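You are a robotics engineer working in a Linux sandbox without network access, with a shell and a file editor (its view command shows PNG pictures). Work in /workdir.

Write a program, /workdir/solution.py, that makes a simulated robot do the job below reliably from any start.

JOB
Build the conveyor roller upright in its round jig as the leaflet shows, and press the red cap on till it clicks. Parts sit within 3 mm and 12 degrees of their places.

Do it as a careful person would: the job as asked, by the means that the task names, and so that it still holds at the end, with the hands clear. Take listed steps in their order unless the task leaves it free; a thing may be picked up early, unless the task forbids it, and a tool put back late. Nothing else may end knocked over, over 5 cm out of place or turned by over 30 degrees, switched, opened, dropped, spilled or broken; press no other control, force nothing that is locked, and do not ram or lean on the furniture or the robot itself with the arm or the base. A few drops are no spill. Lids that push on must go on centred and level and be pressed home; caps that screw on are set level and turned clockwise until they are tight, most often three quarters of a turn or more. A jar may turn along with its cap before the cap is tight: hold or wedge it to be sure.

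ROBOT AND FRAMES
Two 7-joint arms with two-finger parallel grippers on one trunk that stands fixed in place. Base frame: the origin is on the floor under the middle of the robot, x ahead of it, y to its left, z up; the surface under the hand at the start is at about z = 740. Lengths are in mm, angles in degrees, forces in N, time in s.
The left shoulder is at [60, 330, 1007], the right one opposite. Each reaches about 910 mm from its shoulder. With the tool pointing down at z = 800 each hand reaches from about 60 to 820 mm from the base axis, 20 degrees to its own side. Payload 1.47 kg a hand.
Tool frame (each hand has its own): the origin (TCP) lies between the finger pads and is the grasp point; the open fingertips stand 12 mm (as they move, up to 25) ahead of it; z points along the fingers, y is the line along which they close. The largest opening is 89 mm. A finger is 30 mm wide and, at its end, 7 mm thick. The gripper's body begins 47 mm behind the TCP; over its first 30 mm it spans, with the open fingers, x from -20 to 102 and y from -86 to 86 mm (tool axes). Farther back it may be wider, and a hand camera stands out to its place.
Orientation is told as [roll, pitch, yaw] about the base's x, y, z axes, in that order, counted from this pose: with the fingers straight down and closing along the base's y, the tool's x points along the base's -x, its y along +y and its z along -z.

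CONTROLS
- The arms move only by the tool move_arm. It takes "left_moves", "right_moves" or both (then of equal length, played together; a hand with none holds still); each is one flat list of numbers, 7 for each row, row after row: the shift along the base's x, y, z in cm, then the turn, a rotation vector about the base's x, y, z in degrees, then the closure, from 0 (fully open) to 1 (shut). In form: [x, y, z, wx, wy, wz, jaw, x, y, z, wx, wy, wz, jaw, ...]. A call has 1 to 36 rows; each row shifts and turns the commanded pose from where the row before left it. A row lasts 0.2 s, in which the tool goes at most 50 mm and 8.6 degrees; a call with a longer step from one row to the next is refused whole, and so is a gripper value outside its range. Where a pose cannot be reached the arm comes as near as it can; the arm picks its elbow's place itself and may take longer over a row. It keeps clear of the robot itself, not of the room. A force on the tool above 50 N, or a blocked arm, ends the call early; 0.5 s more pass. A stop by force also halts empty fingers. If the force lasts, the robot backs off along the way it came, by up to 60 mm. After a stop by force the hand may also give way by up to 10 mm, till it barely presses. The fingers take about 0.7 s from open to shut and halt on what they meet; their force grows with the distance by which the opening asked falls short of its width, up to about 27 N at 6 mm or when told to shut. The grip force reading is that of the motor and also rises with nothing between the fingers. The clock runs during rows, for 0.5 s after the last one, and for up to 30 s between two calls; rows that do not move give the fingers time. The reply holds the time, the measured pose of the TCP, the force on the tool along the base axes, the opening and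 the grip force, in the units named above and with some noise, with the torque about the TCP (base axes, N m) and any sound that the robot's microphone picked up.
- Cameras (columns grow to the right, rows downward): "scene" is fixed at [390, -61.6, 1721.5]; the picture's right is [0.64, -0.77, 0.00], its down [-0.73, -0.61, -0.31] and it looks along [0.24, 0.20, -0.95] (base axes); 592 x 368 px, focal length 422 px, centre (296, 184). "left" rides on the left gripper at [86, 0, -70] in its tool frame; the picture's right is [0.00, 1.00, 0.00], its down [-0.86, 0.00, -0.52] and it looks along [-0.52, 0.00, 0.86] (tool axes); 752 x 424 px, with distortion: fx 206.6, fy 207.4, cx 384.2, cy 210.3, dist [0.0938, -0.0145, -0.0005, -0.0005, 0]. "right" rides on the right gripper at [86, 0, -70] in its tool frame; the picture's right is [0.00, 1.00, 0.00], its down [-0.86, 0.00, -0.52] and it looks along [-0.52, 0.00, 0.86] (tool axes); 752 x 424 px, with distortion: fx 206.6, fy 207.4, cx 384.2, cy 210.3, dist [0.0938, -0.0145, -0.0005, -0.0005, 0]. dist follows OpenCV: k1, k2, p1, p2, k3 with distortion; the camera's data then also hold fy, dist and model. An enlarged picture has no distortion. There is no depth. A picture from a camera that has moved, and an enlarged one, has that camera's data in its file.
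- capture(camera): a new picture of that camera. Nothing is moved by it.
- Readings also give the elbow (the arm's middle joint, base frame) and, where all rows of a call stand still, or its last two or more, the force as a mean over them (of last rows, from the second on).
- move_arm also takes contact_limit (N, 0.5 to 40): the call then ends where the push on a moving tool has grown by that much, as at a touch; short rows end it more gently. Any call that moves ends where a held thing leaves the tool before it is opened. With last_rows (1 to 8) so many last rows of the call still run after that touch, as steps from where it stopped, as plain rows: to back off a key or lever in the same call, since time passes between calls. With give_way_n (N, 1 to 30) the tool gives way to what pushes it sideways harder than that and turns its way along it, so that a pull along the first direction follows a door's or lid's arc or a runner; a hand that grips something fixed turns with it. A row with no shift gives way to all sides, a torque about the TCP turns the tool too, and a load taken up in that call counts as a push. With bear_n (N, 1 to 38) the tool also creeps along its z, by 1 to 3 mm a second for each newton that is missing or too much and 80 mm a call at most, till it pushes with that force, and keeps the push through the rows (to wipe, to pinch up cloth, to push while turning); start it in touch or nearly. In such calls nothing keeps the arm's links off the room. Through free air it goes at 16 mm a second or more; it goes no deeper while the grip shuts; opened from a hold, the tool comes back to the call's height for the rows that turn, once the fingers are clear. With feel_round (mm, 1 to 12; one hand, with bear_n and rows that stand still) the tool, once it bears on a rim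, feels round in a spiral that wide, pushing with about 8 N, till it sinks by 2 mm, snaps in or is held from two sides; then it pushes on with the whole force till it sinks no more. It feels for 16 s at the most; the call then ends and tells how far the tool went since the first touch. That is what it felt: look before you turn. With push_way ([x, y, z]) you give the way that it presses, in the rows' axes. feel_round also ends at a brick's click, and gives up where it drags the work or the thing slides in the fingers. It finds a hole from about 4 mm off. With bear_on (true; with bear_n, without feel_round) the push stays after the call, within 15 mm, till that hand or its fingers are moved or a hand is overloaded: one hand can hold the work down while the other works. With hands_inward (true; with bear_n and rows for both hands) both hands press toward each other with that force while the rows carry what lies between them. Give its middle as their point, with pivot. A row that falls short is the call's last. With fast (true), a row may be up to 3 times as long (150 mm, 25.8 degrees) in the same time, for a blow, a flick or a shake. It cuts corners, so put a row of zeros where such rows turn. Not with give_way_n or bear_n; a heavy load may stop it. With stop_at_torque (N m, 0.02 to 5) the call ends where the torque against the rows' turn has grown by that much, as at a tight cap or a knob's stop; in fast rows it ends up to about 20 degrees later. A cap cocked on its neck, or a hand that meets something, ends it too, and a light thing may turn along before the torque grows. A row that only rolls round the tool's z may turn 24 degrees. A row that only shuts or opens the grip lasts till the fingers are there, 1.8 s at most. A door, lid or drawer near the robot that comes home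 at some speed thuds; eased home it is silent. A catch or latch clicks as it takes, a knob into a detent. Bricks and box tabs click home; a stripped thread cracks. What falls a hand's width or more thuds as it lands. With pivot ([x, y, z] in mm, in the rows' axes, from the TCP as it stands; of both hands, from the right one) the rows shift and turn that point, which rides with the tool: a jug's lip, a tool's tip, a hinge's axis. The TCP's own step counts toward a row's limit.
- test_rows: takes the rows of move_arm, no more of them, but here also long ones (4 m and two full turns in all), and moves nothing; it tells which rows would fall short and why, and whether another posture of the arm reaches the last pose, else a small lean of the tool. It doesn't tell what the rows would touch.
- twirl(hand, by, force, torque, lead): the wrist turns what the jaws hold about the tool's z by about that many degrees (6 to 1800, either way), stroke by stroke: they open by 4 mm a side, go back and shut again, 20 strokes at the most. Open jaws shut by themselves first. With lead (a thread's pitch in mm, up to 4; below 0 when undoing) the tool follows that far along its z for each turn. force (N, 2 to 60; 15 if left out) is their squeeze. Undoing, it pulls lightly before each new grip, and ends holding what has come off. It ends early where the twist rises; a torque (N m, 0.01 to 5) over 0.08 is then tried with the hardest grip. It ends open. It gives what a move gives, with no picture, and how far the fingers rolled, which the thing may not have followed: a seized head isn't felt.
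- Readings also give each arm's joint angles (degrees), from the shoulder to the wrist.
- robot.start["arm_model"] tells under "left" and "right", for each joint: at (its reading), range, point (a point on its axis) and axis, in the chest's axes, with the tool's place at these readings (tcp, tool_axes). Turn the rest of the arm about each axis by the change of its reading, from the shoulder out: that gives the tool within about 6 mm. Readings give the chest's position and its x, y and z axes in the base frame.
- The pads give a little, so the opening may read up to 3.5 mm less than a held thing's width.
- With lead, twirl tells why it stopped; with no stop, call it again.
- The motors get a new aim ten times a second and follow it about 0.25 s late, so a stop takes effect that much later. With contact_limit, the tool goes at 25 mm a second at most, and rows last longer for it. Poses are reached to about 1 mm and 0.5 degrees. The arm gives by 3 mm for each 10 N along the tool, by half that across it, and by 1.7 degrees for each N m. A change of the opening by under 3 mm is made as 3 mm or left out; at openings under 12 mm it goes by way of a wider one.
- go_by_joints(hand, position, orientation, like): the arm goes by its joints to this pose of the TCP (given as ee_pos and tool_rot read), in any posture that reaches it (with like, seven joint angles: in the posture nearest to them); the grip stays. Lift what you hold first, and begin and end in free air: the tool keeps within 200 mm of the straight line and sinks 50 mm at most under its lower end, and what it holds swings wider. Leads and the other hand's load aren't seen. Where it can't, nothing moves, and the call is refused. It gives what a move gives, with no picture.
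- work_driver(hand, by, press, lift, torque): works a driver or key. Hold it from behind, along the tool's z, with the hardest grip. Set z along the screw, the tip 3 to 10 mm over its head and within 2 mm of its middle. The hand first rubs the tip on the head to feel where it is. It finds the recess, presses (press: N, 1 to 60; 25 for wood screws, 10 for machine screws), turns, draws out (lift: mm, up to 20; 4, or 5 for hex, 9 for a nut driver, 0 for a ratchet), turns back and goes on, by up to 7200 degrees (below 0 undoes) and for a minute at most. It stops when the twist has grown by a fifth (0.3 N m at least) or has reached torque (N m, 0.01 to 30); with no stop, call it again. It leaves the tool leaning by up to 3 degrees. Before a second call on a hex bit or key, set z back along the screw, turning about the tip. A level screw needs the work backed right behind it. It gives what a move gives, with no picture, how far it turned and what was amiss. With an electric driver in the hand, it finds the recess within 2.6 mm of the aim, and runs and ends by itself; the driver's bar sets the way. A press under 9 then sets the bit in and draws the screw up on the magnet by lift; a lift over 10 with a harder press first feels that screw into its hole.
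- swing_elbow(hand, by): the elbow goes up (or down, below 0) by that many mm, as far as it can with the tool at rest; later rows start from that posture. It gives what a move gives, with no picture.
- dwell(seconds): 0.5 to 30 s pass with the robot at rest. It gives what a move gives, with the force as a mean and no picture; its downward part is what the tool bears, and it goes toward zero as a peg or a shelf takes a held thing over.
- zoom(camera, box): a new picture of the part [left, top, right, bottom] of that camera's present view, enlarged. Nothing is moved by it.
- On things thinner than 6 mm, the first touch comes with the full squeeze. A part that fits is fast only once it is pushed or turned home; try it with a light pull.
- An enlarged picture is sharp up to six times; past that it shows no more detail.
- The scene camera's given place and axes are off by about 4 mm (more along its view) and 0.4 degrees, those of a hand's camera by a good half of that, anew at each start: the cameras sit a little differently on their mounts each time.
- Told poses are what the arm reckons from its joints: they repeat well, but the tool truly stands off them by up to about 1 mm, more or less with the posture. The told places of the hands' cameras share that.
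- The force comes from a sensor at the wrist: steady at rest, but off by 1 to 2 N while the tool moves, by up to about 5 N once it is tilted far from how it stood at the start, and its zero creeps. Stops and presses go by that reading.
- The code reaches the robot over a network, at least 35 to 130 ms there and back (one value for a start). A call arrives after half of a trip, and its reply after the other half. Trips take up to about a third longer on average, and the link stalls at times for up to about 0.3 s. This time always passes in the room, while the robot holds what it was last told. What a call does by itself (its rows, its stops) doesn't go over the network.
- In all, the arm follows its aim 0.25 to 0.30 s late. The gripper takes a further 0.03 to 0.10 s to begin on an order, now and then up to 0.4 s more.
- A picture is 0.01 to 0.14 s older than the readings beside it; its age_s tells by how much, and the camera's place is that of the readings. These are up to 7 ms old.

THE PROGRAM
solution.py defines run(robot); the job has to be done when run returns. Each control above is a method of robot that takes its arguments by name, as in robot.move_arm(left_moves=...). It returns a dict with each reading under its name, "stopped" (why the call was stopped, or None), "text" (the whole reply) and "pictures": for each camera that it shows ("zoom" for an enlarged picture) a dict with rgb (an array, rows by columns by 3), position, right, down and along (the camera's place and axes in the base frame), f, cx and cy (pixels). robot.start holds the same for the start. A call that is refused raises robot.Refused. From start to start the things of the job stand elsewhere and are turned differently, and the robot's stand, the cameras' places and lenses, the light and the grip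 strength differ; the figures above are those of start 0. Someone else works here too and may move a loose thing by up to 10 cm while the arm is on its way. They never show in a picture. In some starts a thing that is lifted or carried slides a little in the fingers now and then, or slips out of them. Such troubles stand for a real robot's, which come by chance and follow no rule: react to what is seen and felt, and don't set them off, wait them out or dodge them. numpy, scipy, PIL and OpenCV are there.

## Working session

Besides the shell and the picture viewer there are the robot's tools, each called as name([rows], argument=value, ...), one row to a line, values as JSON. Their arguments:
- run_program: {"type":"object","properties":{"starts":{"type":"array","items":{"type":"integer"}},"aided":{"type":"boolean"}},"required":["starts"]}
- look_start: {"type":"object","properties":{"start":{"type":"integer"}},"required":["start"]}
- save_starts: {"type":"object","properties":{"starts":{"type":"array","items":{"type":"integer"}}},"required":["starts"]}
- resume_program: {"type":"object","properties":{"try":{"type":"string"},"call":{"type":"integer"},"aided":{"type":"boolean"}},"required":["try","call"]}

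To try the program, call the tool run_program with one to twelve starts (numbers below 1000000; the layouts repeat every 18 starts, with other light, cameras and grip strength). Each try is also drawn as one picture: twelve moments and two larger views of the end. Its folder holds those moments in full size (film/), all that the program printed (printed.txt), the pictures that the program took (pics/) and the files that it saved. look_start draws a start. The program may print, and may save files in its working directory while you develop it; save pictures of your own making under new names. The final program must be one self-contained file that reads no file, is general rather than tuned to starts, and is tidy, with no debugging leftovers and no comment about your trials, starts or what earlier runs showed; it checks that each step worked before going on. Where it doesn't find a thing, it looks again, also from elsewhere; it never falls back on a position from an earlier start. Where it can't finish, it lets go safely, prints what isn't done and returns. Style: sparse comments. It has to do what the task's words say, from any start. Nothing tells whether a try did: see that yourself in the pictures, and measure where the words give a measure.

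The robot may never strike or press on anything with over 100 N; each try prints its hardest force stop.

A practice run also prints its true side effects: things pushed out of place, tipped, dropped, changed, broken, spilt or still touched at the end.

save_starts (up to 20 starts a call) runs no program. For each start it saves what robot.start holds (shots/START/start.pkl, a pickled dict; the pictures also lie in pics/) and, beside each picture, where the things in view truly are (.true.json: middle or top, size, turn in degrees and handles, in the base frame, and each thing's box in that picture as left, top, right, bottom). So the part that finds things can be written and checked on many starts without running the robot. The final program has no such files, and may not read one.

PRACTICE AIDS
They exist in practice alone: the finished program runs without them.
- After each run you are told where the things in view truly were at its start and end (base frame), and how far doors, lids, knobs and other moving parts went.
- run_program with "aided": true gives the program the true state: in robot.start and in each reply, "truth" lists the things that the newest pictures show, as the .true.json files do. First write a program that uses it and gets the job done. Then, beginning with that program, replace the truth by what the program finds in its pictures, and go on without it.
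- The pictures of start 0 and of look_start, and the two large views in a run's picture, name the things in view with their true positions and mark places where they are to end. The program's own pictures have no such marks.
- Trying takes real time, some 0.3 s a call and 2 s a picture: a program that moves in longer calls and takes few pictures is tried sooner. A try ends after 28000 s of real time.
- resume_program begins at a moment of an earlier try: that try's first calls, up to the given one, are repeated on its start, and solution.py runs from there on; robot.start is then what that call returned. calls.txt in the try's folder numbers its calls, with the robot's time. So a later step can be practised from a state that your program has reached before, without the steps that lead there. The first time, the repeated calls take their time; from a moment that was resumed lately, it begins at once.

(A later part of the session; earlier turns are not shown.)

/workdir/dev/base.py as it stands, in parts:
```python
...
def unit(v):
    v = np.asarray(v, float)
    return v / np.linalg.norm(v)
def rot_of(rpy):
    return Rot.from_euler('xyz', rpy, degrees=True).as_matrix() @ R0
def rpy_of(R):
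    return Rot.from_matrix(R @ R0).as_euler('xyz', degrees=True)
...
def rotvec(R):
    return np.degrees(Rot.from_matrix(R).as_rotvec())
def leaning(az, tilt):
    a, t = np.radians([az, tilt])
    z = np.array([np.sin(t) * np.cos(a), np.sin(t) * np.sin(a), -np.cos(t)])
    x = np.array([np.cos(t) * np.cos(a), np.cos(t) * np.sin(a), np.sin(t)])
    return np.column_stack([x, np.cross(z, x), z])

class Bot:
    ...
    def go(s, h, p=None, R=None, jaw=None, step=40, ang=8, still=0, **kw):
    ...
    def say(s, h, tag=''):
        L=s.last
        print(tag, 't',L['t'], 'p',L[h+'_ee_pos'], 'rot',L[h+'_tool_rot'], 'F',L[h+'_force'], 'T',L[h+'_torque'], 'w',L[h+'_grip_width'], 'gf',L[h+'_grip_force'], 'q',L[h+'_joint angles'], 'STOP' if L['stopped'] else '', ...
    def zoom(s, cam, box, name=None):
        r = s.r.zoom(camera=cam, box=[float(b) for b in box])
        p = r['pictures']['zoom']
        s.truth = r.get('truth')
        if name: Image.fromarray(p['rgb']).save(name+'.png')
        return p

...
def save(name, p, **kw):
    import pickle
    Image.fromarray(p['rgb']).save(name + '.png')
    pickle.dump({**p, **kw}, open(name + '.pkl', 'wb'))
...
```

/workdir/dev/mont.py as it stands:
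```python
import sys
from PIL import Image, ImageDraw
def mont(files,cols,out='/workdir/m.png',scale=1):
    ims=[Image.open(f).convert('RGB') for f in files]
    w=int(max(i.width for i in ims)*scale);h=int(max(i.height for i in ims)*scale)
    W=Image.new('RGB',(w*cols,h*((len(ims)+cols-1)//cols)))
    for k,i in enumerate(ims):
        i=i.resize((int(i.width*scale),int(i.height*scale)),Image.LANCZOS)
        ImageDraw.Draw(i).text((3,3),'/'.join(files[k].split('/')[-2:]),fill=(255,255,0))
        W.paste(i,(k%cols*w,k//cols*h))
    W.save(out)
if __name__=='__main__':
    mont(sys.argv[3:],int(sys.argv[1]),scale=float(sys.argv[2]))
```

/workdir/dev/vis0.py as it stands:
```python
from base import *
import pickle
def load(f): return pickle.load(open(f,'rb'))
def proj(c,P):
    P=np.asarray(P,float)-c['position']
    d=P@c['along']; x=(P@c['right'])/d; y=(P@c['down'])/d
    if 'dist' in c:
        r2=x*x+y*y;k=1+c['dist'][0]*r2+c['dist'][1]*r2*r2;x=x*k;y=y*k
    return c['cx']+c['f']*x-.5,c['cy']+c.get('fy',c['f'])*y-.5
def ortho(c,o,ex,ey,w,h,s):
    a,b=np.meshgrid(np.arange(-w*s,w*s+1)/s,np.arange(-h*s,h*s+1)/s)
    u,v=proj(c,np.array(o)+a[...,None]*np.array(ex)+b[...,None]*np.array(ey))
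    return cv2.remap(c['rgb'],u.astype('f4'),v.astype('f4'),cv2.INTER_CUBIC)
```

View /workdir/m.png

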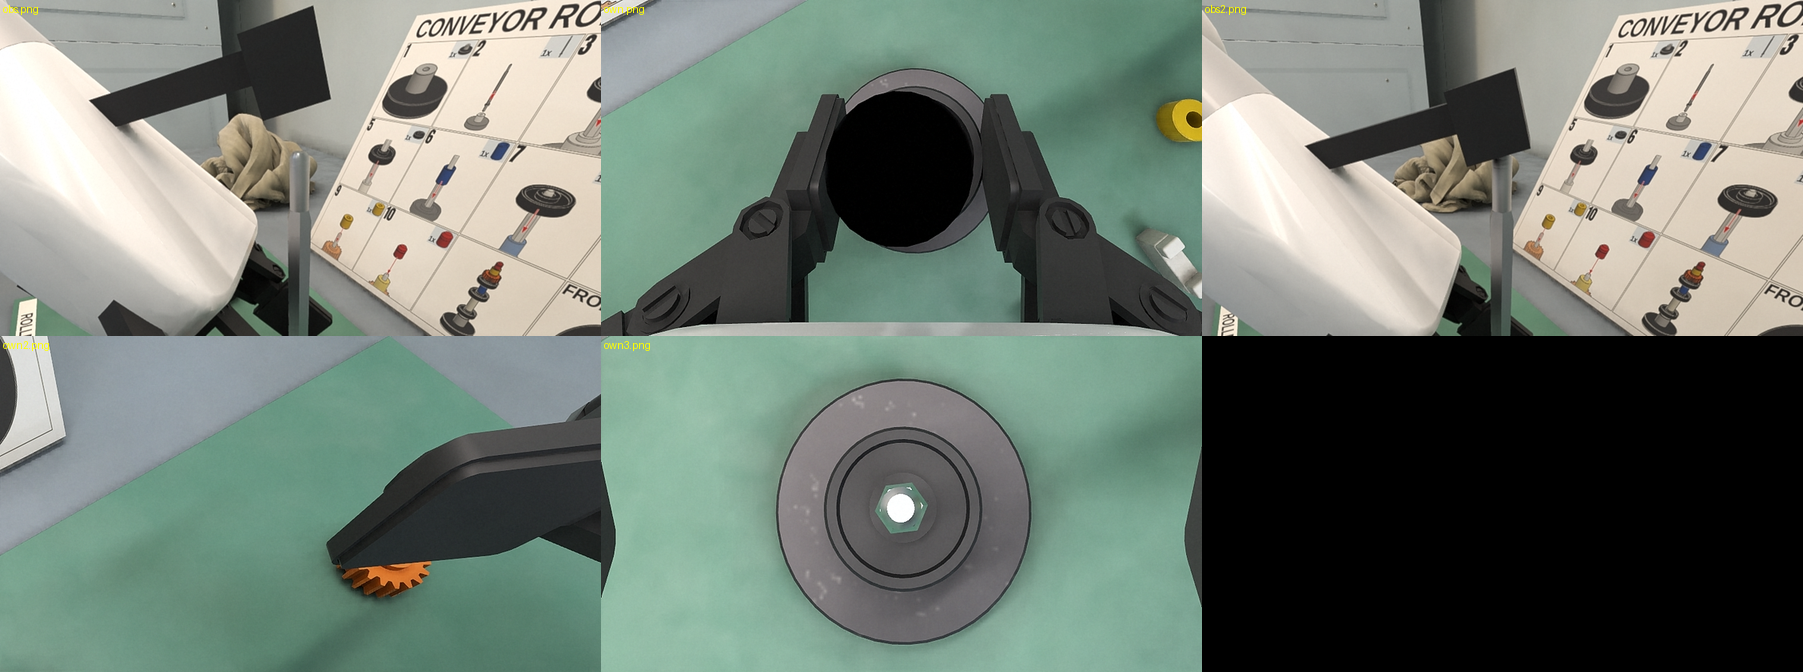

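```bash
cd /workdir/dev; cat > e7.py <<'EOF'
def run(robot):
    b=Bot(robot)
    for h,s in (('left',1),('right',-1)):
        b.last=robot.go_by_joints(hand=h,position=[520,s*150,1150],orientation=list(rpy_of(leaning(0,30))),like=[20,0,0,100,0,50,0])
        b.go(h,[520,s*170,1150],leaning(s*125,75))
        b.say(h);print(b.last[h+'_elbow'])
        r=robot.capture(camera=h); save(h,r['pictures'][h])
        print([ (t['name'],t['centre'],t['size'],t['yaw']) for t in r['truth'] if t['centre'][0]<450 or abs(t['centre'][1])>400 or t['centre'][0]>860])
        b.go(h,[520,s*330,1100],leaning(0,30))
EOF
cat base.py e7.py > ../solution.py
```

```text
(no output)
```

run_program(starts=[0,1,4,5], aided=true)

```text
start 0: the program ran to its end; ended at 21 s after 8 calls; force stops 0; side effects: none; picture: runs/011_start0/film.png
truly, at the start (base frame, mm): round roller jig middle [709.0, 32.0, 766.0], turned -38.0 degrees; six-sided roller shaft middle [600.0, -11.0, 767.0], turned -100.0 degrees; black conveyor wheel middle [588.0, 185.0, 753.0], turned 178.0 degrees; long white spacer middle [561.0, 131.0, 764.0], turned -30.0 degrees; black conveyor wheel middle [668.0, 326.0, 753.0], turned -9.0 degrees; short blue spacer middle [560.0, -2.0, 757.0], turned -66.0 degrees; black conveyor wheel middle [724.0, 240.0, 753.0], turned -76.0 degrees; orange drive gear middle [698.0, -197.0, 754.0], turned -39.0 degrees; yellow bearing bush middle [643.0, -101.0, 753.0], turned 134.0 degrees; red retaining cap middle [541.0, -271.0, 753.0], turned -119.0 degrees; roller kit board middle [675.0, -10.0, 754.0], turned -90.0 degrees; blue resist-coated plate middle [222.0, 610.0, 1052.0], turned -90.0 degrees
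truly, at the end (base frame, mm): round roller jig middle [709.0, 32.0, 766.0], turned -38.0 degrees; six-sided roller shaft middle [600.0, -11.0, 767.0], turned -100.0 degrees; black conveyor wheel middle [588.0, 185.0, 753.0], turned 178.0 degrees; long white spacer middle [561.0, 131.0, 764.0], turned -30.0 degrees; black conveyor wheel middle [668.0, 326.0, 753.0], turned -9.0 degrees; short blue spacer middle [560.0, -2.0, 757.0], turned -66.0 degrees; black conveyor wheel middle [724.0, 240.0, 753.0], turned -76.0 degrees; orange drive gear middle [698.0, -197.0, 754.0], turned -39.0 degrees; yellow bearing bush middle [643.0, -101.0, 753.0], turned 134.0 degrees; red retaining cap middle [541.0, -271.0, 753.0], turned -119.0 degrees; blue resist-coated plate middle [222.0, 610.0, 1052.0], turned -90.0 degrees; blue resist-coated plate middle [192.0, 610.0, 1052.0], turned -90.0 degrees
 t 6.9 p [519.8, 161.3, 1149.5] rot [-22.5, 52.0, -131.8] F [-0.3, 0.2, -0.3] T [0.05, -0.03, -0.05] w 88.8 gf 0.0 q [8.6, 21.5, 47.2, 78.6, -61.8, 120.0, 102.3]   
[194.1, 271.1, 1266.1]
[]
 t 17.5 p [518.5, -166.6, 1150.4] rot [20.4, 67.1, 96.7] F [0.0, 0.7, 0.3] T [0.01, 0.0, 0.01] w 88.8 gf 0.1 q [36.5, 57.9, 27.5, 22.9, -89.3, 151.7, 97.9]   
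[265.0, -147.9, 1123.0]
[('blue resist-coated plate', [222.0, 610.0, 1052.0], [295.0, 200.0, 1.0], -90.0), ('blue resist-coated plate', [192.0, 610.0, 1052.0], [295.0, 200.0, 1.0], -90.0)]

start 1: the program ran to its end; ended at 23 s after 8 calls; force stops 0; side effects: none; picture: runs/011_start1/film.png
truly, at the start (base frame, mm): round roller jig middle [639.0, -45.0, 766.0], turned 152.0 degrees; six-sided roller shaft middle [550.0, -11.0, 767.0], turned -91.0 degrees; black conveyor wheel middle [550.0, 131.0, 753.0], turned -56.0 degrees; long white spacer middle [669.0, 67.0, 764.0], turned -69.0 degrees; black conveyor wheel middle [754.0, -117.0, 753.0], turned 164.0 degrees; short blue spacer middle [462.0, -164.0, 751.0], turned 98.0 degrees; black conveyor wheel middle [583.0, 238.0, 753.0], turned 104.0 degrees; orange drive gear middle [573.0, -178.0, 754.0], turned 97.0 degrees; yellow bearing bush middle [469.0, -238.0, 751.0], turned -107.0 degrees; red retaining cap middle [477.0, 49.0, 753.0], turned 65.0 degrees; roller kit board middle [625.0, -10.0, 754.0], turned -90.0 degrees
truly, at the end (base frame, mm): round roller jig middle [639.0, -45.0, 766.0], turned 152.0 degrees; six-sided roller shaft middle [550.0, -11.0, 767.0], turned -91.0 degrees; black conveyor wheel middle [550.0, 131.0, 753.0], turned -56.0 degrees; long white spacer middle [669.0, 67.0, 764.0], turned -69.0 degrees; black conveyor wheel middle [754.0, -117.0, 753.0], turned 164.0 degrees; short blue spacer middle [462.0, -164.0, 751.0], turned 98.0 degrees; black conveyor wheel middle [583.0, 238.0, 753.0], turned 104.0 degrees; orange drive gear middle [573.0, -178.0, 754.0], turned 97.0 degrees; yellow bearing bush middle [469.0, -238.0, 751.0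], turned -107.0 degrees; red retaining cap middle [477.0, 49.0, 753.0], turned 65.0 degrees; blue resist-coated plate middle [172.0, 610.0, 1052.0], turned -90.0 degrees
 t 7.9 p [518.5, 166.4, 1150.0] rot [-20.6, 67.4, -96.8] F [0.2, 0.1, 0.3] T [-0.02, 0.01, 0.02] w 88.8 gf 0.1 q [38.0, 58.4, 21.3, 21.7, -85.0, 150.7, 96.9]   
[264.9, 146.0, 1118.9]
[]
 t 19.2 p [517.9, -166.6, 1149.4] rot [20.7, 67.2, 96.7] F [2.2, 1.2, -0.9] T [-0.2, 0.14, -0.26] w 88.8 gf 0.1 q [37.6, 58.2, 22.5, 22.1, -85.4, 151.0, 97.4]   
[264.9, -147.0, 1120.0]
[('blue resist-coated plate', [172.0, 610.0, 1052.0], [295.0, 200.0, 1.0], -90.0)]

start 4: the program ran to its end; ended at 23 s after 8 calls; force stops 0; side effects: none; picture: runs/011_start4/film.png
truly, at the start (base frame, mm): round roller jig middle [649.0, -244.0, 766.0], turned -118.0 degrees; six-sided roller shaft middle [650.0, 39.0, 767.0], turned -35.0 degrees; black conveyor wheel middle [579.0, 78.0, 753.0], turned -10.0 degrees; long white spacer middle [795.0, -255.0, 764.0], turned 76.0 degrees; black conveyor wheel middle [740.0, 222.0, 753.0], turned -56.0 degrees; short blue spacer middle [598.0, -20.0, 757.0], turned -30.0 degrees; black conveyor wheel middle [567.0, 198.0, 751.0], turned 160.0 degrees; orange drive gear middle [599.0, -120.0, 754.0], turned 80.0 degrees; yellow bearing bush middle [842.0, -195.0, 753.0], turned -17.0 degrees; red retaining cap middle [718.0, 71.0, 753.0], turned 30.0 degrees; roller kit board middle [725.0, 40.0, 754.0], turned -90.0 degrees
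truly, at the end (base frame, mm): round roller jig middle [649.0, -244.0, 766.0], turned -118.0 degrees; six-sided roller shaft middle [650.0, 39.0, 767.0], turned -35.0 degrees; black conveyor wheel middle [579.0, 78.0, 753.0], turned -10.0 degrees; long white spacer middle [795.0, -255.0, 764.0], turned 76.0 degrees; black conveyor wheel middle [740.0, 222.0, 753.0], turned -56.0 degrees; short blue spacer middle [598.0, -20.0, 757.0], turned -30.0 degrees; black conveyor wheel middle [567.0, 198.0, 751.0], turned 160.0 degrees; orange drive gear middle [599.0, -120.0, 754.0], turned 80.0 degrees; yellow bearing bush middle [842.0, -195.0, 753.0], turned -17.0 degrees; red retaining cap middle [718.0, 71.0, 753.0], turned 30.0 degrees; blue resist-coated plate middle [272.0, 660.0, 1052.0], turned -90.0 degrees; blue resist-coated plate middle [242.0, 660.0, 1052.0], turned -90.0 degrees
 t 7.9 p [517.7, 166.8, 1149.7] rot [-21.2, 67.1, -97.2] F [0.0, -0.1, 0.0] T [-0.02, -0.01, 0.02] w 88.7 gf 0.1 q [38.1, 58.9, 21.4, 20.8, -85.4, 150.9, 96.2]   
[265.2, 145.1, 1117.1]
[]
 t 19.4 p [518.2, -166.4, 1150.4] rot [20.3, 67.4, 96.4] F [-0.7, -0.3, -1.2] T [-0.15, 0.02, 0.08] w 88.7 gf 0.0 q [38.9, 60.6, 21.4, 18.0, -88.0, 151.0, 94.2]   
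[264.9, -139.9, 1108.1]
[('blue resist-coated plate', [272.0, 660.0, 1052.0], [295.0, 200.0, 1.0], -90.0), ('blue resist-coated plate', [242.0, 660.0, 1052.0], [295.0, 200.0, 1.0], -90.0)]

start 5: the program ran to its end; ended at 21 s after 8 calls; force stops 0; side effects: none; picture: runs/011_start5/film.png
truly, at the start (base frame, mm): round roller jig middle [650.0, 49.0, 766.0], turned 96.0 degrees; six-sided roller shaft middle [550.0, -11.0, 767.0], turned -95.0 degrees; black conveyor wheel middle [487.0, 180.0, 753.0], turned 52.0 degrees; long white spacer middle [512.0, -106.0, 764.0], turned -169.0 degrees; black conveyor wheel middle [614.0, 185.0, 753.0], turned -13.0 degrees; short blue spacer middle [714.0, -145.0, 757.0], turned 63.0 degrees; black conveyor wheel middle [621.0, 276.0, 753.0], turned 139.0 degrees; orange drive gear middle [607.0, -299.0, 754.0], turned 164.0 degrees; yellow bearing bush middle [746.0, -43.0, 753.0], turned -58.0 degrees; red retaining cap middle [549.0, -216.0, 753.0], turned 50.0 degrees; roller kit board middle [625.0, -10.0, 754.0], turned -90.0 degrees
truly, at the end (base frame, mm): round roller jig middle [650.0, 49.0, 766.0], turned 96.0 degrees; six-sided roller shaft middle [550.0, -11.0, 767.0], turned -95.0 degrees; black conveyor wheel middle [487.0, 180.0, 753.0], turned 52.0 degrees; long white spacer middle [512.0, -106.0, 764.0], turned -169.0 degrees; black conveyor wheel middle [614.0, 185.0, 753.0], turned -13.0 degrees; short blue spacer middle [714.0, -145.0, 757.0], turned 63.0 degrees; black conveyor wheel middle [621.0, 276.0, 753.0], turned 139.0 degrees; orange drive gear middle [607.0, -299.0, 754.0], turned 164.0 degrees; yellow bearing bush middle [746.0, -43.0, 753.0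], turned -58.0 degrees; red retaining cap middle [549.0, -216.0, 753.0], turned 50.0 degrees; blue resist-coated plate middle [172.0, 610.0, 1052.0], turned -90.0 degrees
 t 6.8 p [519.9, 160.4, 1150.0] rot [-21.9, 50.7, -134.2] F [0.8, -0.3, -1.6] T [0.22, 0.02, 0.12] w 89.0 gf 0.1 q [7.1, 18.7, 46.9, 81.2, -59.8, 116.1, 100.2]   
[181.8, 275.9, 1273.0]
[]
 t 17.2 p [516.9, -165.9, 1150.5] rot [20.1, 67.6, 96.0] F [0.3, 0.0, -0.5] T [-0.08, 0.04, -0.05] w 89.0 gf 0.1 q [39.2, 60.9, 20.4, 17.4, -87.7, 151.1, 93.9]   
[264.8, -138.9, 1106.1]
[('blue resist-coated plate', [172.0, 610.0, 1052.0], [295.0, 200.0, 1.0], -90.0)]
```

```bash
cd /workdir/runs; python3 ../dev/mont.py 2 1 011_start0/left.png 011_start0/right.png 011_start4/left.png 011_start4/right.png 010_start0/film/01* 010_start0/film/11*; grep -h leant */printed.txt | head
```

```text
   EXTRA {'the left upper arm leant on something, up to 5 N': ''}
   EXTRA {'the left upper arm leant on something, up to 8 N': ''}
```

View /workdir/m.png

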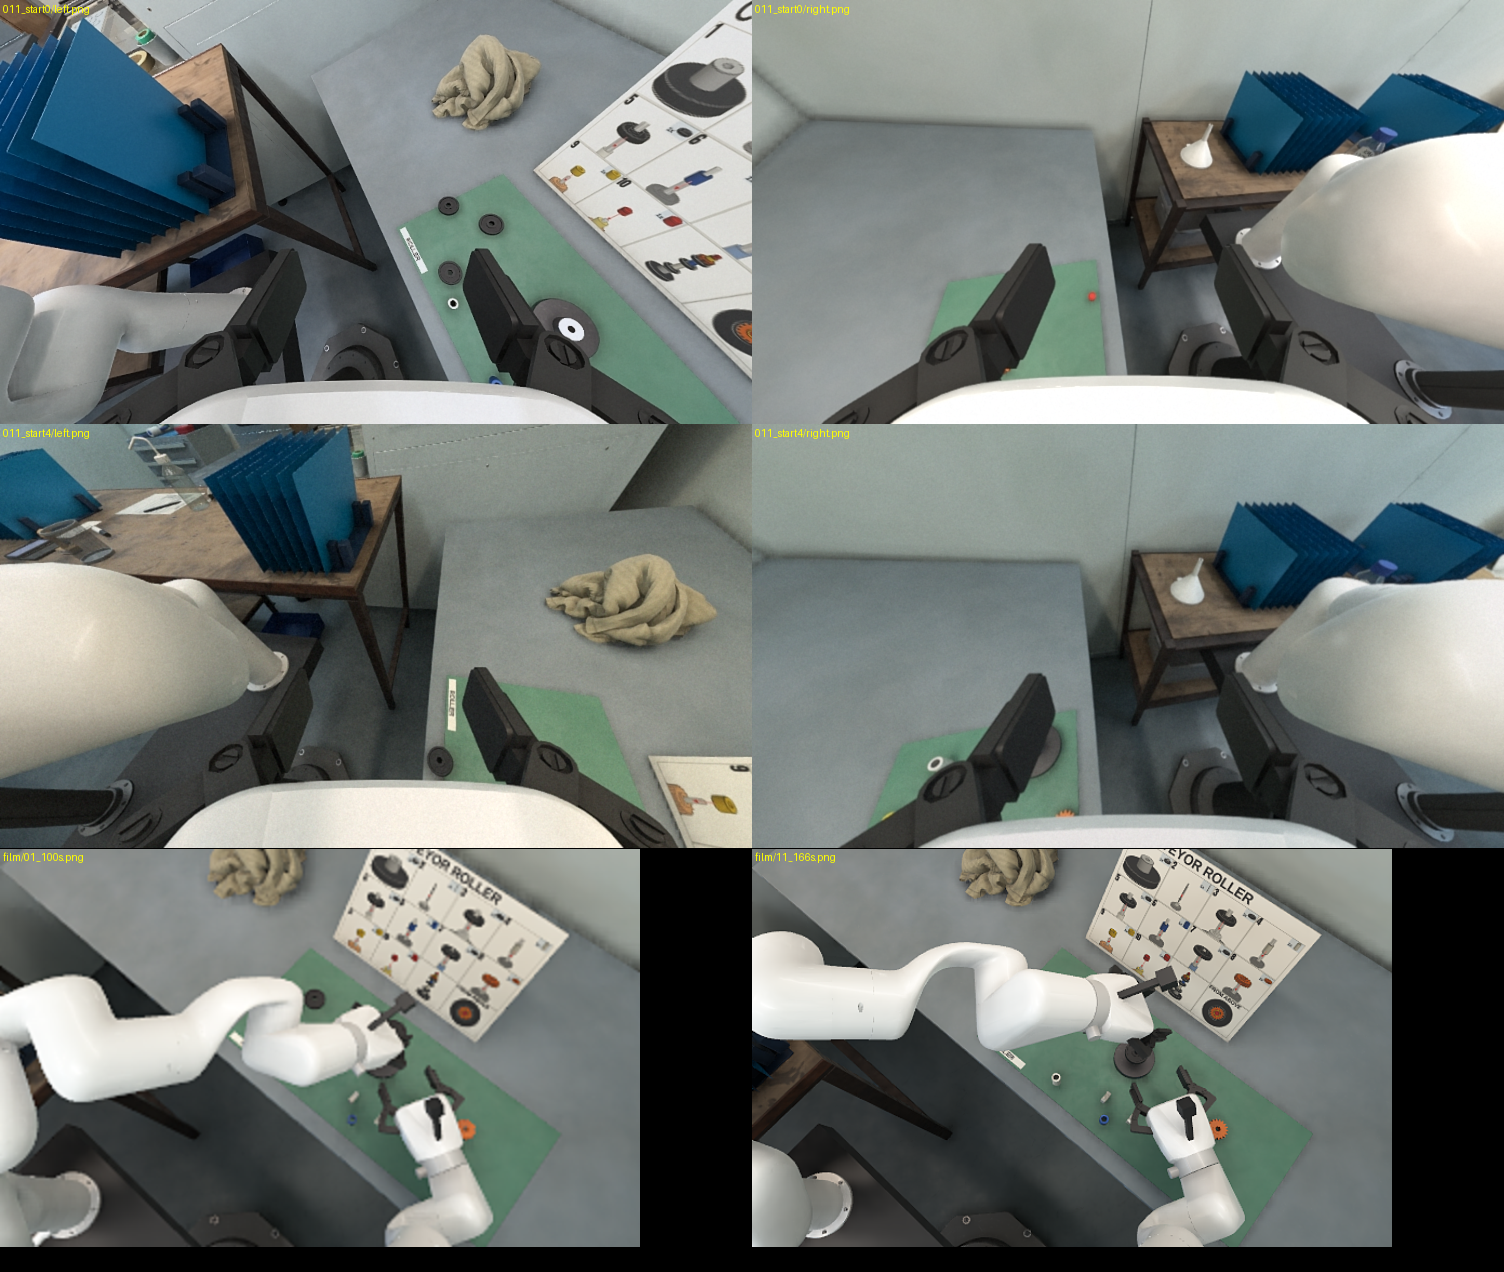

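```bash
cd /workdir/dev; cat > k1.py <<'EOF'
from vis0 import *
np.set_printoptions(precision=1,suppress=True,linewidth=150)
s=load('../shots/0/start.pkl')
class Kin:
    def __init__(k,s,h):
        m=s['arm_model'][h]; k.q0=np.array(m['at']);k.pt=np.array(m['point'])+s['chest position'];k.ax=np.array(m['axis']);k.tcp=np.array(m['tcp'])+s['chest position'];k.R=np.array(m['tool_axes']).T
    def fk(k,q):
        R=np.eye(3);t=np.zeros(3);P=[];A=[]
        for i in range(7):
            P.append(R@k.pt[i]+t);A.append(R@k.ax[i])
            S=cv2.Rodrigues(unit(k.ax[i])*np.radians(q[i]-k.q0[i]))[0]
            t=t+R@(k.pt[i]-S@k.pt[i]);R=R@S
        return R@k.tcp+t,R@k.R,np.array(P),np.array(A)
    def track(k,q,p1,R1,n=40,W=np.ones(7)):
        q=np.array(q,float);p0,Ra,_,_=k.fk(q);w=rotvec(R1@Ra.T)
        for f in list(np.linspace(0,1,n))+[1]*3:
            p,R,P,A=k.fk(q);Rt=Rot.from_rotvec(np.radians(w*f)).as_matrix()@Ra
            J=np.vstack([np.cross(A,p-P).T,200*A.T])*W
            e=np.r_[p0+(p1-p0)*f-p,200*np.radians(rotvec(Rt@R.T))]
            q+=W*np.degrees(J.T@np.linalg.solve(J@J.T+np.eye(6),e))
        return q
if __name__=='__main__':
    import re
    for f,h in (('005_start0','right'),('008_start0','left')):
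        k=Kin(s,h);prev=None
        for l in open(f'../runs/{f}/printed.txt'):
            m=re.search(r' p (\[.*?\]) rot (\[.*?\]).* q (\[.*?\])',l)
            if not m or 'observer' in l: continue
            p,r,q=[np.array(eval(x)) for x in m.groups()]
            P,R,pts,_=k.fk(q)
            print(l[:10],'fkerr',P-p,rotvec(R@rot_of(r).T),'q',q,'pred',None if prev is None else k.track(prev,p,rot_of(r)),'elbow',pts[3])
            prev=q
EOF
python3 k1.py
```

```text
round roll fkerr [ 0.2  0.2 -0.1] [-0.  -0.1  0. ] q [ 26.   42.7  -3.4  96.4 -44.5  -8.5  42. ] pred None elbow [ 274.7 -228.7 1186.6]
six-sided  fkerr [ 0.4 -0.3 -0.1] [-0.1 -0.   0. ] q [ 54.   32.8 -33.2 126.1 -34.8 -27.9  40.9] pred [ 52.9  32.3 -31.6 126.5 -33.2 -27.6  38.9] elbow [ 198.3 -188.5 1229.3]
black conv fkerr [-0.2  0.5 -0.5] [-0.   0.1 -0. ] q [ 47.1  45.7 -10.7  98.  -39.2 -14.   40.5] pred [ 47.3  45.8 -11.4  97.6 -41.8 -14.2  43.3] elbow [ 234.5 -156.5 1174.6]
long white fkerr [-0.1 -0.2 -0. ] [-0. -0. -0.] q [ 53.9  35.7 -20.1 113.9 -36.4 -19.8  39.7] pred [ 54.   35.8 -20.3 113.7 -37.1 -19.8  40.5] elbow [ 199. -170. 1216.]
short blue fkerr [0.3 0.3 0.3] [ 0.1 -0.1  0.1] q [ 61.2  31.5 -36.4 132.7 -29.9 -31.3  36.7] pred [ 60.2  31.  -35.  133.  -28.4 -30.9  35. ] elbow [ 178.5 -179.2 1234.6]
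orange dri fkerr [ 0.2 -0.7 -0.3] [-0.  -0.  -0.1] q [ 35.   38.9 -34.3 119.6 -37.4 -28.7  46.6] pred [ 34.8  38.7 -33.9 119.7 -37.  -28.6  46.1] elbow [ 255.4 -229.2 1207.6]
yellow bea fkerr [ 0.2  0.3 -0.6] [ 0.   0.1 -0. ] q [ 46.3  36.2 -34.9 125.5 -34.3 -30.5  42.3] pred [ 46.7  36.2 -35.4 125.6 -34.6 -30.6  42.6] elbow [ 225.4 -200.4 1217.9]
red retain fkerr [ 0.  -0.3 -0.6] [-0. -0.  0.] q [ 53.8  27.5 -53.8 156.2 -24.6 -45.7  31.7] pred [ 53.6  27.  -53.5 156.3 -24.4 -45.4  31.3] elbow [ 190.4 -223.6 1252.4]
open t 65. fkerr [ 0.5  1.1 -0.4] [ 0. -0.  0.] q [  7.8  50.4  22.9 111.6   6.7 -48.6 -21.1] pred None elbow [ 311.5  275.1 1156.4]
view t 69. fkerr [-0.1 -0.4  0.4] [-0. -0. -0.] q [ 38.7  25.1 -12.  106.   32.1   2.5 -26.1] pred [ 36.2  24.8  -9.7 106.5  27.4   1.9 -22.4] elbow [ 200.2  231.9 1250.4]
view t 70. fkerr [ 0.4  0.7 -0.7] [ 0. -0.  0.] q [ 29.5  30.9  -0.5 106.6  34.3  -5.  -31.5] pred [ 29.9  30.8  -0.9 106.5  35.   -4.8 -32. ] elbow [ 230.4  234.3 1231.3]
view t 72. fkerr [0.  0.5 0.3] [-0.1 -0.   0. ] q [ 38.3  20.3 -10.8 113.1  31.7  -0.1 -26.5] pred [ 38.8  20.4 -11.2 113.   32.2  -0.  -26.8] elbow [ 183.9  244.9 1263.7]
view t 73. fkerr [0.2 0.2 0.4] [ 0. -0.  0.] q [ 31.2  24.8  -6.5 105.4  32.4   3.3 -30.3] pred [ 31.4  24.8  -6.7 105.4  32.8   3.3 -30.6] elbow [ 208.7  247.  1250.9]
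touch t 82 fkerr [-0.1 -0.2 -0.6] [-0.1  0.   0. ] q [ 31.4  36.1 -18.4 141.5  -9.  -44.2  15.3] pred [-11.8  39.7  32.6 140.6  18.4 -46.1 -28.5] elbow [ 250.4  233.4 1214.2]
at t 83.4  fkerr [0.4 0.3 0. ] [-0. -0. -0.] q [ 31.3  35.1 -18.4 141.7  -9.3 -43.2  15.2] pred [ 31.5  35.1 -18.5 141.8  -9.2 -43.2  15.3] elbow [ 247.4  235.6 1217.9]
shut t 85. fkerr [-0.1 -0.7 -0.7] [ 0.   0.  -0.1] q [ 31.4  35.2 -18.4 141.7  -9.3 -43.2  15.2] pred [ 31.4  35.1 -18.4 141.8  -9.2 -43.2  15.2] elbow [ 247.6  235.1 1217.5]
up t 86.0  fkerr [-0.  -0.2 -0.2] [ 0. -0.  0.] q [ 32.2  22.2 -19.8 145.3 -10.7 -34.   13.4] pred [ 32.5  22.2 -20.2 145.3 -11.1 -34.   13.8] elbow [ 201.9  261.8 1259.4]
over t 91. fkerr [ 0.5  1.1 -0.1] [0.  0.  0.1] q [ 14.4  25.5   8.7 102.1 -54.7   9.6  56.4] pred [ 48.   26.9 -24.8 107.    0.6   2.3  14.3] elbow [ 225.6  279.4 1248.9]
```

```bash
cd /workdir/dev; cat > p1_geom.py <<'EOF'
"""Builds the conveyor roller in its jig.

Parts are pinched with the fingers' corners and the hand leaning, so that the hand's
camera looks down the bore and the hand can follow each part down the shaft.
Lengths are in mm, angles in degrees.
"""
from dataclasses import dataclass, field

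import cv2
import numpy as np
from scipy import ndimage
from scipy.spatial.transform import Rotation

UP = np.array([0.0, 0.0, 1.0])
TOOL_AT_REST = np.diag([-1.0, 1.0, -1.0])
LEAN = 47.0
FULL_OPENING = 89.0
CAMERA_PLACE = np.array([86.0, 0.0, -70.7])
CAMERA_AXES = np.array([[0.0, 1.0, 0.0], [-0.8563, 0.0, -0.5165], [-0.5165, 0.0, 0.8563]])


class Setback(Exception):
    """A step did not work, and may be tried again."""


class GiveUp(Exception):
    """The job cannot be finished."""


# ---------------------------------------------------------------- geometry

def unit(v):
    v = np.asarray(v, float)
    return v / np.linalg.norm(v, axis=-1, keepdims=True)


def length(v):
    return float(np.linalg.norm(v))


def turn(vector):
    return cv2.Rodrigues(np.radians(np.asarray(vector, float)))[0]


def turn_of(matrix):
    return np.degrees(Rotation.from_matrix(matrix).as_rotvec())


def turn_between(a, b):
    axis = np.cross(a, b)
    angle = np.degrees(np.arctan2(length(axis), a @ b))
    return turn(axis / max(length(axis), 1e-9) * angle)


def heading(azimuth):
    return np.array([np.cos(np.radians(azimuth)), np.sin(np.radians(azimuth)), 0.0])


def azimuth_of(v):
    return float(np.degrees(np.arctan2(v[1], v[0])))


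def tilt_of(axis):
    return float(np.degrees(np.arccos(np.clip(axis[2], -1, 1))))


def wrap(angle, period=360.0):
    return (angle + period / 2) % period - period / 2


def leaning(azimuth, lean=LEAN):
    """Tool axes with the fingers leaning toward the azimuth and the camera on the far side."""
    c, s = np.cos(np.radians(lean)), np.sin(np.radians(lean))
    x, z = c * heading(azimuth) + s * UP, s * heading(azimuth) - c * UP
    return np.column_stack([x, np.cross(z, x), z])


def tip_reach(opening):
    return np.sqrt(52.0 ** 2 - (opening / 2 - 10) ** 2) - 27.0


def finger_corner(opening):
    """The corner of the pads that is lowest in a leaning hand, in the tool frame."""
    return np.array([-15.0, 0.0, tip_reach(opening)])

EOF
cat > p2_arm.py <<'EOF'

# ---------------------------------------------------------------- arms

class Kinematics:
    def __init__(self, start, side):
        model = start["arm_model"][side]
        chest, axes = np.array(start["chest position"]), np.array(start["chest axes"])
        self.zero = np.array(model["at"])
        self.limits = np.array(model["range"]).T
        self.points = np.array(model["point"]) @ axes + chest
        self.axes = unit(np.array(model["axis"]) @ axes)
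        self.tcp = np.array(model["tcp"]) @ axes + chest
        self.tool = (np.array(model["tool_axes"]) @ axes).T
        self.shoulder = self.points[0]
        self.outward = np.sign(self.shoulder[1] - chest[1])

    def forward(self, joints):
        rot, shift, points, axes = np.eye(3), np.zeros(3), [], []
        for point, axis, change in zip(self.points, self.axes, joints - self.zero):
            points.append(rot @ point + shift)
            axes.append(rot @ axis)
            step = turn(axis * change)
            shift = shift + rot @ (point - step @ point)
            rot = rot @ step
        return rot @ self.tcp + shift, rot @ self.tool, np.array(points), np.array(axes)

    def elbow_out(self, points):
        return self.outward * (points[3, 1] - self.shoulder[1])

    def solve(self, pos, rot, seed):
        """Joints for a pose, with the elbow up and off the room at the robot's side."""
        joints = np.array(seed, float)
        liking = np.diag([0.0, 0.0, 1.0, 0.0, 0.45, 0.0, 0.0])
        for _ in range(60):
            at, axes_at, points, axes = self.forward(joints)
            miss = np.r_[pos - at, 4 * turn_of(rot @ axes_at.T)]
            pose_rates = np.vstack([np.radians(np.cross(axes, at - points)).T, 4 * axes.T])
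            out = max(self.elbow_out(points) + 10, 0.0)
            out_rates = np.zeros(7)
            if out:
                out_rates[:3] = self.outward * np.radians(np.cross(axes, points[3] - points))[:3, 1]
            step = np.linalg.lstsq(np.vstack([20 * pose_rates, liking, 2 * out_rates, np.eye(7)]),
                                   np.r_[20 * miss, -liking @ joints, -2 * out, np.zeros(7)], rcond=None)[0]
            step *= min(1.0, 15 / max(np.abs(step).max(), 1e-9))
            joints = np.clip(joints + step, self.limits[0] + 6, self.limits[1] - 6)
            if np.abs(step).max() < 0.2:
                break
        stretch = length(points[5] - points[0])
        if length(miss) > 1.5 or self.elbow_out(points) > 25 or stretch > 644:
            return None
        return joints, length(liking @ joints) + max(stretch - 620, 0)

    def posture(self, pos, rot):
        bearing = azimuth_of(pos - self.shoulder)
        twist = wrap(bearing - azimuth_of(np.cross(UP, rot[:, 1])))
        lean = tilt_of(-rot[:, 2])
        side = -self.outward
        found = [self.solve(pos, rot, [side * bearing, 25, 0, 105, roll, 55 - lean, side * twist - roll])
                 for roll in (0, 60, -60)]
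        return min((f for f in found if f), key=lambda f: f[1], default=(None, np.inf))


class Arm:
    def __init__(self, robot, side):
        self.robot, self.side = robot, side
        self.kinematics = Kinematics(robot.start, side)
        self.lens = robot.start["pictures"][side]
        self.mount = np.zeros(3)
        self.opening = FULL_OPENING
        self.note(robot.start)
        self.aim, self.aim_rot = self.pos, self.rot

    def note(self, reply):
        def reading(name):
            return np.array(reply[f"{self.side}_{name}"], float)
        self.pos = reading("ee_pos")
        self.rot = Rotation.from_euler("xyz", reading("tool_rot"), degrees=True).as_matrix() @ TOOL_AT_REST
        self.force = reading("mean force" if f"{self.side}_mean force" in reply else "force")
        self.width = float(reading("grip_width"))
        self.joints = reading("joint angles")
        self.stopped, self.text = reply["stopped"], reply["text"]

    def move(self, pos=None, rot=None, opening=None, step=40.0, rest=0, **options):
        """A straight move. Returns False if it was stopped on the way."""
        pos = self.aim if pos is None else np.asarray(pos, float)
        rot = self.aim_rot if rot is None else rot
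        self.opening = self.opening if opening is None else min(opening, FULL_OPENING)
        closure = 1 - self.opening / FULL_OPENING
        start, shift, spin = self.aim, pos - self.aim, turn_of(rot @ self.aim_rot.T)
        count = int(max(1, np.ceil(length(shift) / step), np.ceil(length(spin) / min(7.0, step))))
        rows = [[*shift / count / 10, *spin / count, closure]] * count + [[0] * 6 + [closure]] * rest
        self.aim, self.aim_rot = pos, rot
        for first in range(0, len(rows), 36):
            flat = [float(v) for row in rows[first:first + 36] for v in row]
            self.note(self.robot.move_arm(**{f"{self.side}_moves": flat}, **options))
            if self.stopped:
                if length(spin) > 1 or length(shift) < 1:
                    self.aim, self.aim_rot = self.pos, self.rot
                else:
                    self.aim = start + unit(shift) * ((self.pos - start) @ unit(shift))
                return False
        return True

    def shift(self, by, **options):
        return self.move(self.aim + by, **options)

    def settle(self, pos, within=0.6):
        """Moves to pos and takes out what the joints' friction leaves."""
        self.move(pos, rest=2)
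        for _ in range(4):
            if length(pos - self.pos) < within:
                break
            self.shift(0.7 * (pos - self.pos), rest=2)

    def travel(self, pos, rot):
        """A move by the joints, between poses in free air."""
        joints, _ = self.kinematics.posture(pos, rot)
        if joints is None:
            raise Setback(f"the {self.side} arm does not reach {np.round(pos)}")
        angles = Rotation.from_matrix(rot @ TOOL_AT_REST).as_euler("xyz", degrees=True)
        self.note(self.robot.go_by_joints(hand=self.side, position=pos.tolist(), orientation=angles.tolist(),
                                          like=joints.tolist()))
        self.aim, self.aim_rot = pos, rot
        if self.stopped:
            self.aim, self.aim_rot = self.pos, self.rot
            raise Setback(f"the {self.side} arm was stopped: {self.stopped}")

    def look(self, point, zoom):
        """An enlarged picture round a point."""
        x, y, depth = CAMERA_AXES @ ((point - self.pos) @ self.rot - CAMERA_PLACE - self.mount)
        square = (x * x + y * y) / depth ** 2
        bend = 1 + np.dot(self.lens.get("dist", [0, 0])[:2], [square, square ** 2])
        middle = np.array([self.lens["cx"], self.lens["cy"]]) + self.lens["f"] * bend * np.array([x, y]) / depth
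        size = np.array(self.lens["rgb"].shape[1::-1], float)
        half = size / 2 / zoom
        middle = np.clip(middle, half + 0.01, size - half - 0.01)
        picture = self.robot.zoom(camera=self.side, box=np.r_[middle - half, middle + half].tolist())["pictures"]["zoom"]
        rot = np.column_stack([picture["right"], picture["down"], picture["along"]]) @ CAMERA_AXES
        return View(picture, self.pos + rot @ (CAMERA_PLACE + self.mount), (self.pos, rot, self.width))

EOF
cat > k2.py <<'EOF'
exec(open('p1_geom.py').read()+open('p2_arm.py').read())
import pickle,time
np.set_printoptions(precision=1,suppress=True,linewidth=170)
s=pickle.load(open('../shots/0/start.pkl','rb'))
for h,sg in (('left',1),('right',-1)):
    k=Kinematics(s,h)
    for P,lean in (([709,32*sg,985],47),([649,-244*sg,985],47),([668,326*sg,775],47),([480,200*sg,775],47),([842,195*sg,775],47),([420,260*sg,1050],10)):
        P=np.array(P,float);b=azimuth_of(P-k.shoulder)
        for dev in (-45,-15,0,15,45) if h=='left' else (15,-45):
            t=time.time();q,c=k.posture(P,leaning(b+dev,lean))
            print(h,P,dev,q,round(c),None if q is None else k.forward(q)[2][[3,5]].ravel(),round(time.time()-t,2))
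    print(k.posture(np.array([600,-11,785.]),leaning(-90,-22)))
EOF
python3 k2.py
```

```text
left [709.  32. 985.] -45 [ 11.8  30.7   6.3  85.9  50.9  44.1 -85.1] 24 [ 249.4  284.7 1232.   573.8  179.1 1148.5] 0.01
left [709.  32. 985.] -15 [ 19.1  24.5   7.3 100.6  41.2  12.2 -52.4] 20 [ 217.5  268.6 1251.9  507.3  121.1 1119.4] 0.01
left [709.  32. 985.] 0 [ 24.7  24.   -0.  105.1  -0.    4.    0. ] 0 [ 211.8  260.4 1253.3  498.   129.  1097.8] 0.01
left [709.  32. 985.] 15 [ 31.2  24.5  -8.4 100.7 -40.2  12.   51.7] 20 [ 208.4  249.1 1251.8  509.5  126.5 1118.9] 0.01
left [709.  32. 985.] 45 [ 37.6  30.7  -6.3  85.9 -50.9  44.1  85.1] 24 [ 217.9  216.  1232.   509.4   38.7 1148.6] 0.01Traceback (most recent call last):
  File "/workdir/dev/k2.py", line 11, in <module>
    print(h,P,dev,q,round(c),None if q is None else k.forward(q)[2][[3,5]].ravel(),round(time.time()-t,2))
                    ~~~~~^^^
OverflowError: cannot convert float infinity to integer
```

```bash
cd /workdir/dev; sed -i 's/round(c)/np.round(c)/' k2.py; python3 k2.py
```

```text
left [709.  32. 985.] -45 [ 11.8  30.7   6.3  85.9  50.9  44.1 -85.1] 24.0 [ 249.4  284.7 1232.   573.8  179.1 1148.5] 0.01
left [709.  32. 985.] -15 [ 19.1  24.5   7.3 100.6  41.2  12.2 -52.4] 20.0 [ 217.5  268.6 1251.9  507.3  121.1 1119.4] 0.01
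left [709.  32. 985.] 0 [ 24.7  24.   -0.  105.1  -0.    4.    0. ] 0.0 [ 211.8  260.4 1253.3  498.   129.  1097.8] 0.01
left [709.  32. 985.] 15 [ 31.2  24.5  -8.4 100.7 -40.2  12.   51.7] 20.0 [ 208.4  249.1 1251.8  509.5  126.5 1118.9] 0.01
left [709.  32. 985.] 45 [ 37.6  30.7  -6.3  85.9 -50.9  44.1  85.1] 24.0 [ 217.9  216.  1232.   509.4   38.7 1148.6] 0.01
left [ 649. -244.  985.] -45 None inf None 0.01
left [ 649. -244.  985.] -15 [ 39.3  47.1   6.1  65.8  21.6  23.4 -34.1] 11.0 [ 250.3  167.4 1168.   498.3  -73.8 1107.3] 0.01
left [ 649. -244.  985.] 0 [44.3 45.9 -0.  69.1  0.  17.9  0. ] 0.0 [ 237.   157.6 1172.8  482.7  -81.8 1097.8] 0.01
left [ 649. -244.  985.] 15 [ 49.3  47.1  -6.1  65.8 -21.6  23.4  34.1] 11.0 [ 227.6  144.1 1168.   475.   -97.6 1107.3] 0.01
left [ 649. -244.  985.] 45 None inf None 0.01
left [668. 326. 775.] -45 [   5.8   35.6  -15.4  111.2   93.6   42.7 -129.5] 45.0 [ 272.2  322.5 1215.5  522.7  389.8  978.7] 0.01
left [668. 326. 775.] -15 [  6.4  42.9 -21.  120.9 -45.9 -40.1  32. ] 29.0 [ 296.   322.5 1188.3  462.3  424.2  896.2] 0.01
left [668. 326. 775.] 0 [  3.3  38.4  -3.9 128.6  -3.  -34.    4.2] 4.0 [ 283.   320.6 1203.8  435.9  333.2  887.9] 0.02
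left [668. 326. 775.] 15 [ 15.7  39.9  -5.4 125.1  31.9 -32.1  -6.7] 15.0 [ 281.1  273.1 1198.   445.8  258.9  888.1] 0.01
left [668. 326. 775.] 45 [ 14.2  34.8  -7.1 111.2 -85.5  32.4 129.4] 39.0 [ 265.3  284.7 1217.6  521.8  264.1  978.6] 0.02
left [480. 200. 775.] -45 [  7.2  37.4 -20.9 136.5 -79.5 -57.2  13.7] 41.0 [ 277.5  321.5 1209.9  388.3  412.5  889.3] 0.01
left [480. 200. 775.] -15 [  3.   29.   -0.  158.4 -26.4 -53.6  -4.5] 12.0 [ 247.8  320.3 1237.6  280.5  318.7  887.9] 0.02
left [480. 200. 775.] 0 [ 17.2  28.8  -0.  160.7   0.  -56.4   0. ] 0.0 [ 238.7  274.7 1238.4  258.1  268.8  887.8] 0.03
left [480. 200. 775.] 15 [ 33.5  29.   -2.1 158.5  25.7 -53.2   5.7] 12.0 [ 217.8  228.  1237.7  248.5  216.5  888. ] 0.02
left [480. 200. 775.] 45 [ 45.5  34.9   2.9 137.1  83.2 -47.2 -11.2] 38.0 [ 205.9  178.  1217.1  282.2   79.2  888.8] 0.01
left [842. 195. 775.] -45 [  0.9  67.3   4.6  56.5  56.2  39.2 -93.1] 27.0 [ 350.5  321.2 1071.7  677.6  296.5  946.3] 0.01
left [842. 195. 775.] -15 [ -1.8  62.6  20.1  74.8  34.3  -0.4 -58.7] 25.0 [ 343.4  320.8 1097.8  626.6  223.   914.5] 0.01
left [842. 195. 775.] 0 [ 9.8 61.4 -0.  78.8  0.  -7.2  0. ] 0.0 [ 338.3  282.  1101.2  613.1  234.6  887.8] 0.02
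left [842. 195. 775.] 15 [ 26.6  63.9 -23.7  77.4  -5.9  -2.4  35.2] 24.0 [ 323.8  221.9 1092.5  616.2  218.5  898. ] 0.02
left [842. 195. 775.] 45 [ 22.2  67.6 -11.6  57.2 -48.5  36.6  90.8] 25.0 [ 333.   230.  1071.   651.4  153.4  944.1] 0.01
left [ 420.  260. 1050.] -45 [ -2.  -27.7   6.8 131.1  11.7  70.6 -55.1] 9.0 [ -29.8  320.8 1290.3  320.5  296.2 1285.5] 0.01
left [ 420.  260. 1050.] -15 [ -1.  -30.3   8.2 133.6   8.1  67.1 -22.1] 9.0 [ -42.5  320.8 1286.   306.7  283.6 1280.8] 0.01
left [ 420.  260. 1050.] 0 [ -0.5 -30.7   9.2 134.    5.7  66.5  -5. ] 10.0 [ -44.7  320.9 1285.2  303.5  275.9 1279.9] 0.01
left [ 420.  260. 1050.] 15 [  0.  -30.5  10.1 133.7   3.1  66.6  12.2] 10.0 [ -43.9  320.9 1285.5  303.2  268.  1280.1] 0.01
left [ 420.  260. 1050.] 45 [  1.  -28.3  11.7 131.4  -1.7  69.4  46.2] 12.0 [ -33.5  321.1 1289.2  310.9  252.6 1283.9] 0.01
(array([ 39.9,  58.6,  -2.9,  57.6, -15. ,  78.2, -46.9]), 7.341755197155392)
right [709. -32. 985.] 15 [ 18.1  24.5   8.4 100.8  40.3  12.  -51.8] 20.0 [ 218.  -270.2 1251.9  507.2 -121.7 1118.9] 0.01
right [709. -32. 985.] -45 [ 37.6  30.7  -6.3  86.  -50.9  44.1  85.1] 24.0 [ 217.8 -216.  1232.1  509.3  -38.7 1148.6] 0.01
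right [649. 244. 985.] 15 [ 39.3  47.1   6.1  65.9  21.6  23.4 -34.2] 11.0 [ 250.2 -167.4 1168.2  498.1   73.8 1107.3] 0.01
right [649. 244. 985.] -45 None inf None 0.01
right [ 668. -326.  775.] 15 [  6.4  42.9 -21.1 120.9 -46.  -40.1  32. ] 30.0 [ 295.9 -322.3 1188.3  462.2 -424.3  896.2] 0.01
right [ 668. -326.  775.] -45 [ 14.2  34.8  -7.1 111.2 -85.5  32.4 129.4] 39.0 [ 265.2 -284.6 1217.7  521.7 -264.   978.6] 0.02
right [ 480. -200.  775.] 15 [  3.   29.   -0.1 158.4 -26.4 -53.6  -4.4] 12.0 [ 247.8 -320.1 1237.6  280.3 -318.7  887.9] 0.02
right [ 480. -200.  775.] -45 [ 45.5  34.9   2.9 137.1  83.2 -47.2 -11.1] 38.0 [ 205.9 -177.8 1217.1  282.2  -79.1  888.8] 0.01
right [ 842. -195.  775.] 15 [ -1.8  62.6  20.1  74.8  34.5  -0.4 -58.9] 25.0 [ 343.3 -320.6 1097.9  626.5 -222.8  914.7] 0.01
right [ 842. -195.  775.] -45 [ 22.2  67.6 -11.6  57.2 -48.5  36.5  90.8] 25.0 [ 332.9 -229.9 1071.2  651.3 -153.4  944.2] 0.01
right [ 420. -260. 1050.] 15 [ -1.  -30.3   8.2 133.6   8.1  67.1 -22.1] 9.0 [ -42.6 -320.7 1286.1  306.6 -283.5 1280.9] 0.01
right [ 420. -260. 1050.] -45 [  1.  -28.3  11.7 131.4  -1.7  69.4  46.2] 12.0 [ -33.6 -320.9 1289.2  310.8 -252.5 1283.9] 0.01
(array([21.2, 38. ,  5.5, 98.3, 27.7, 37.4, 94. ]), 13.647268371788046)
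```

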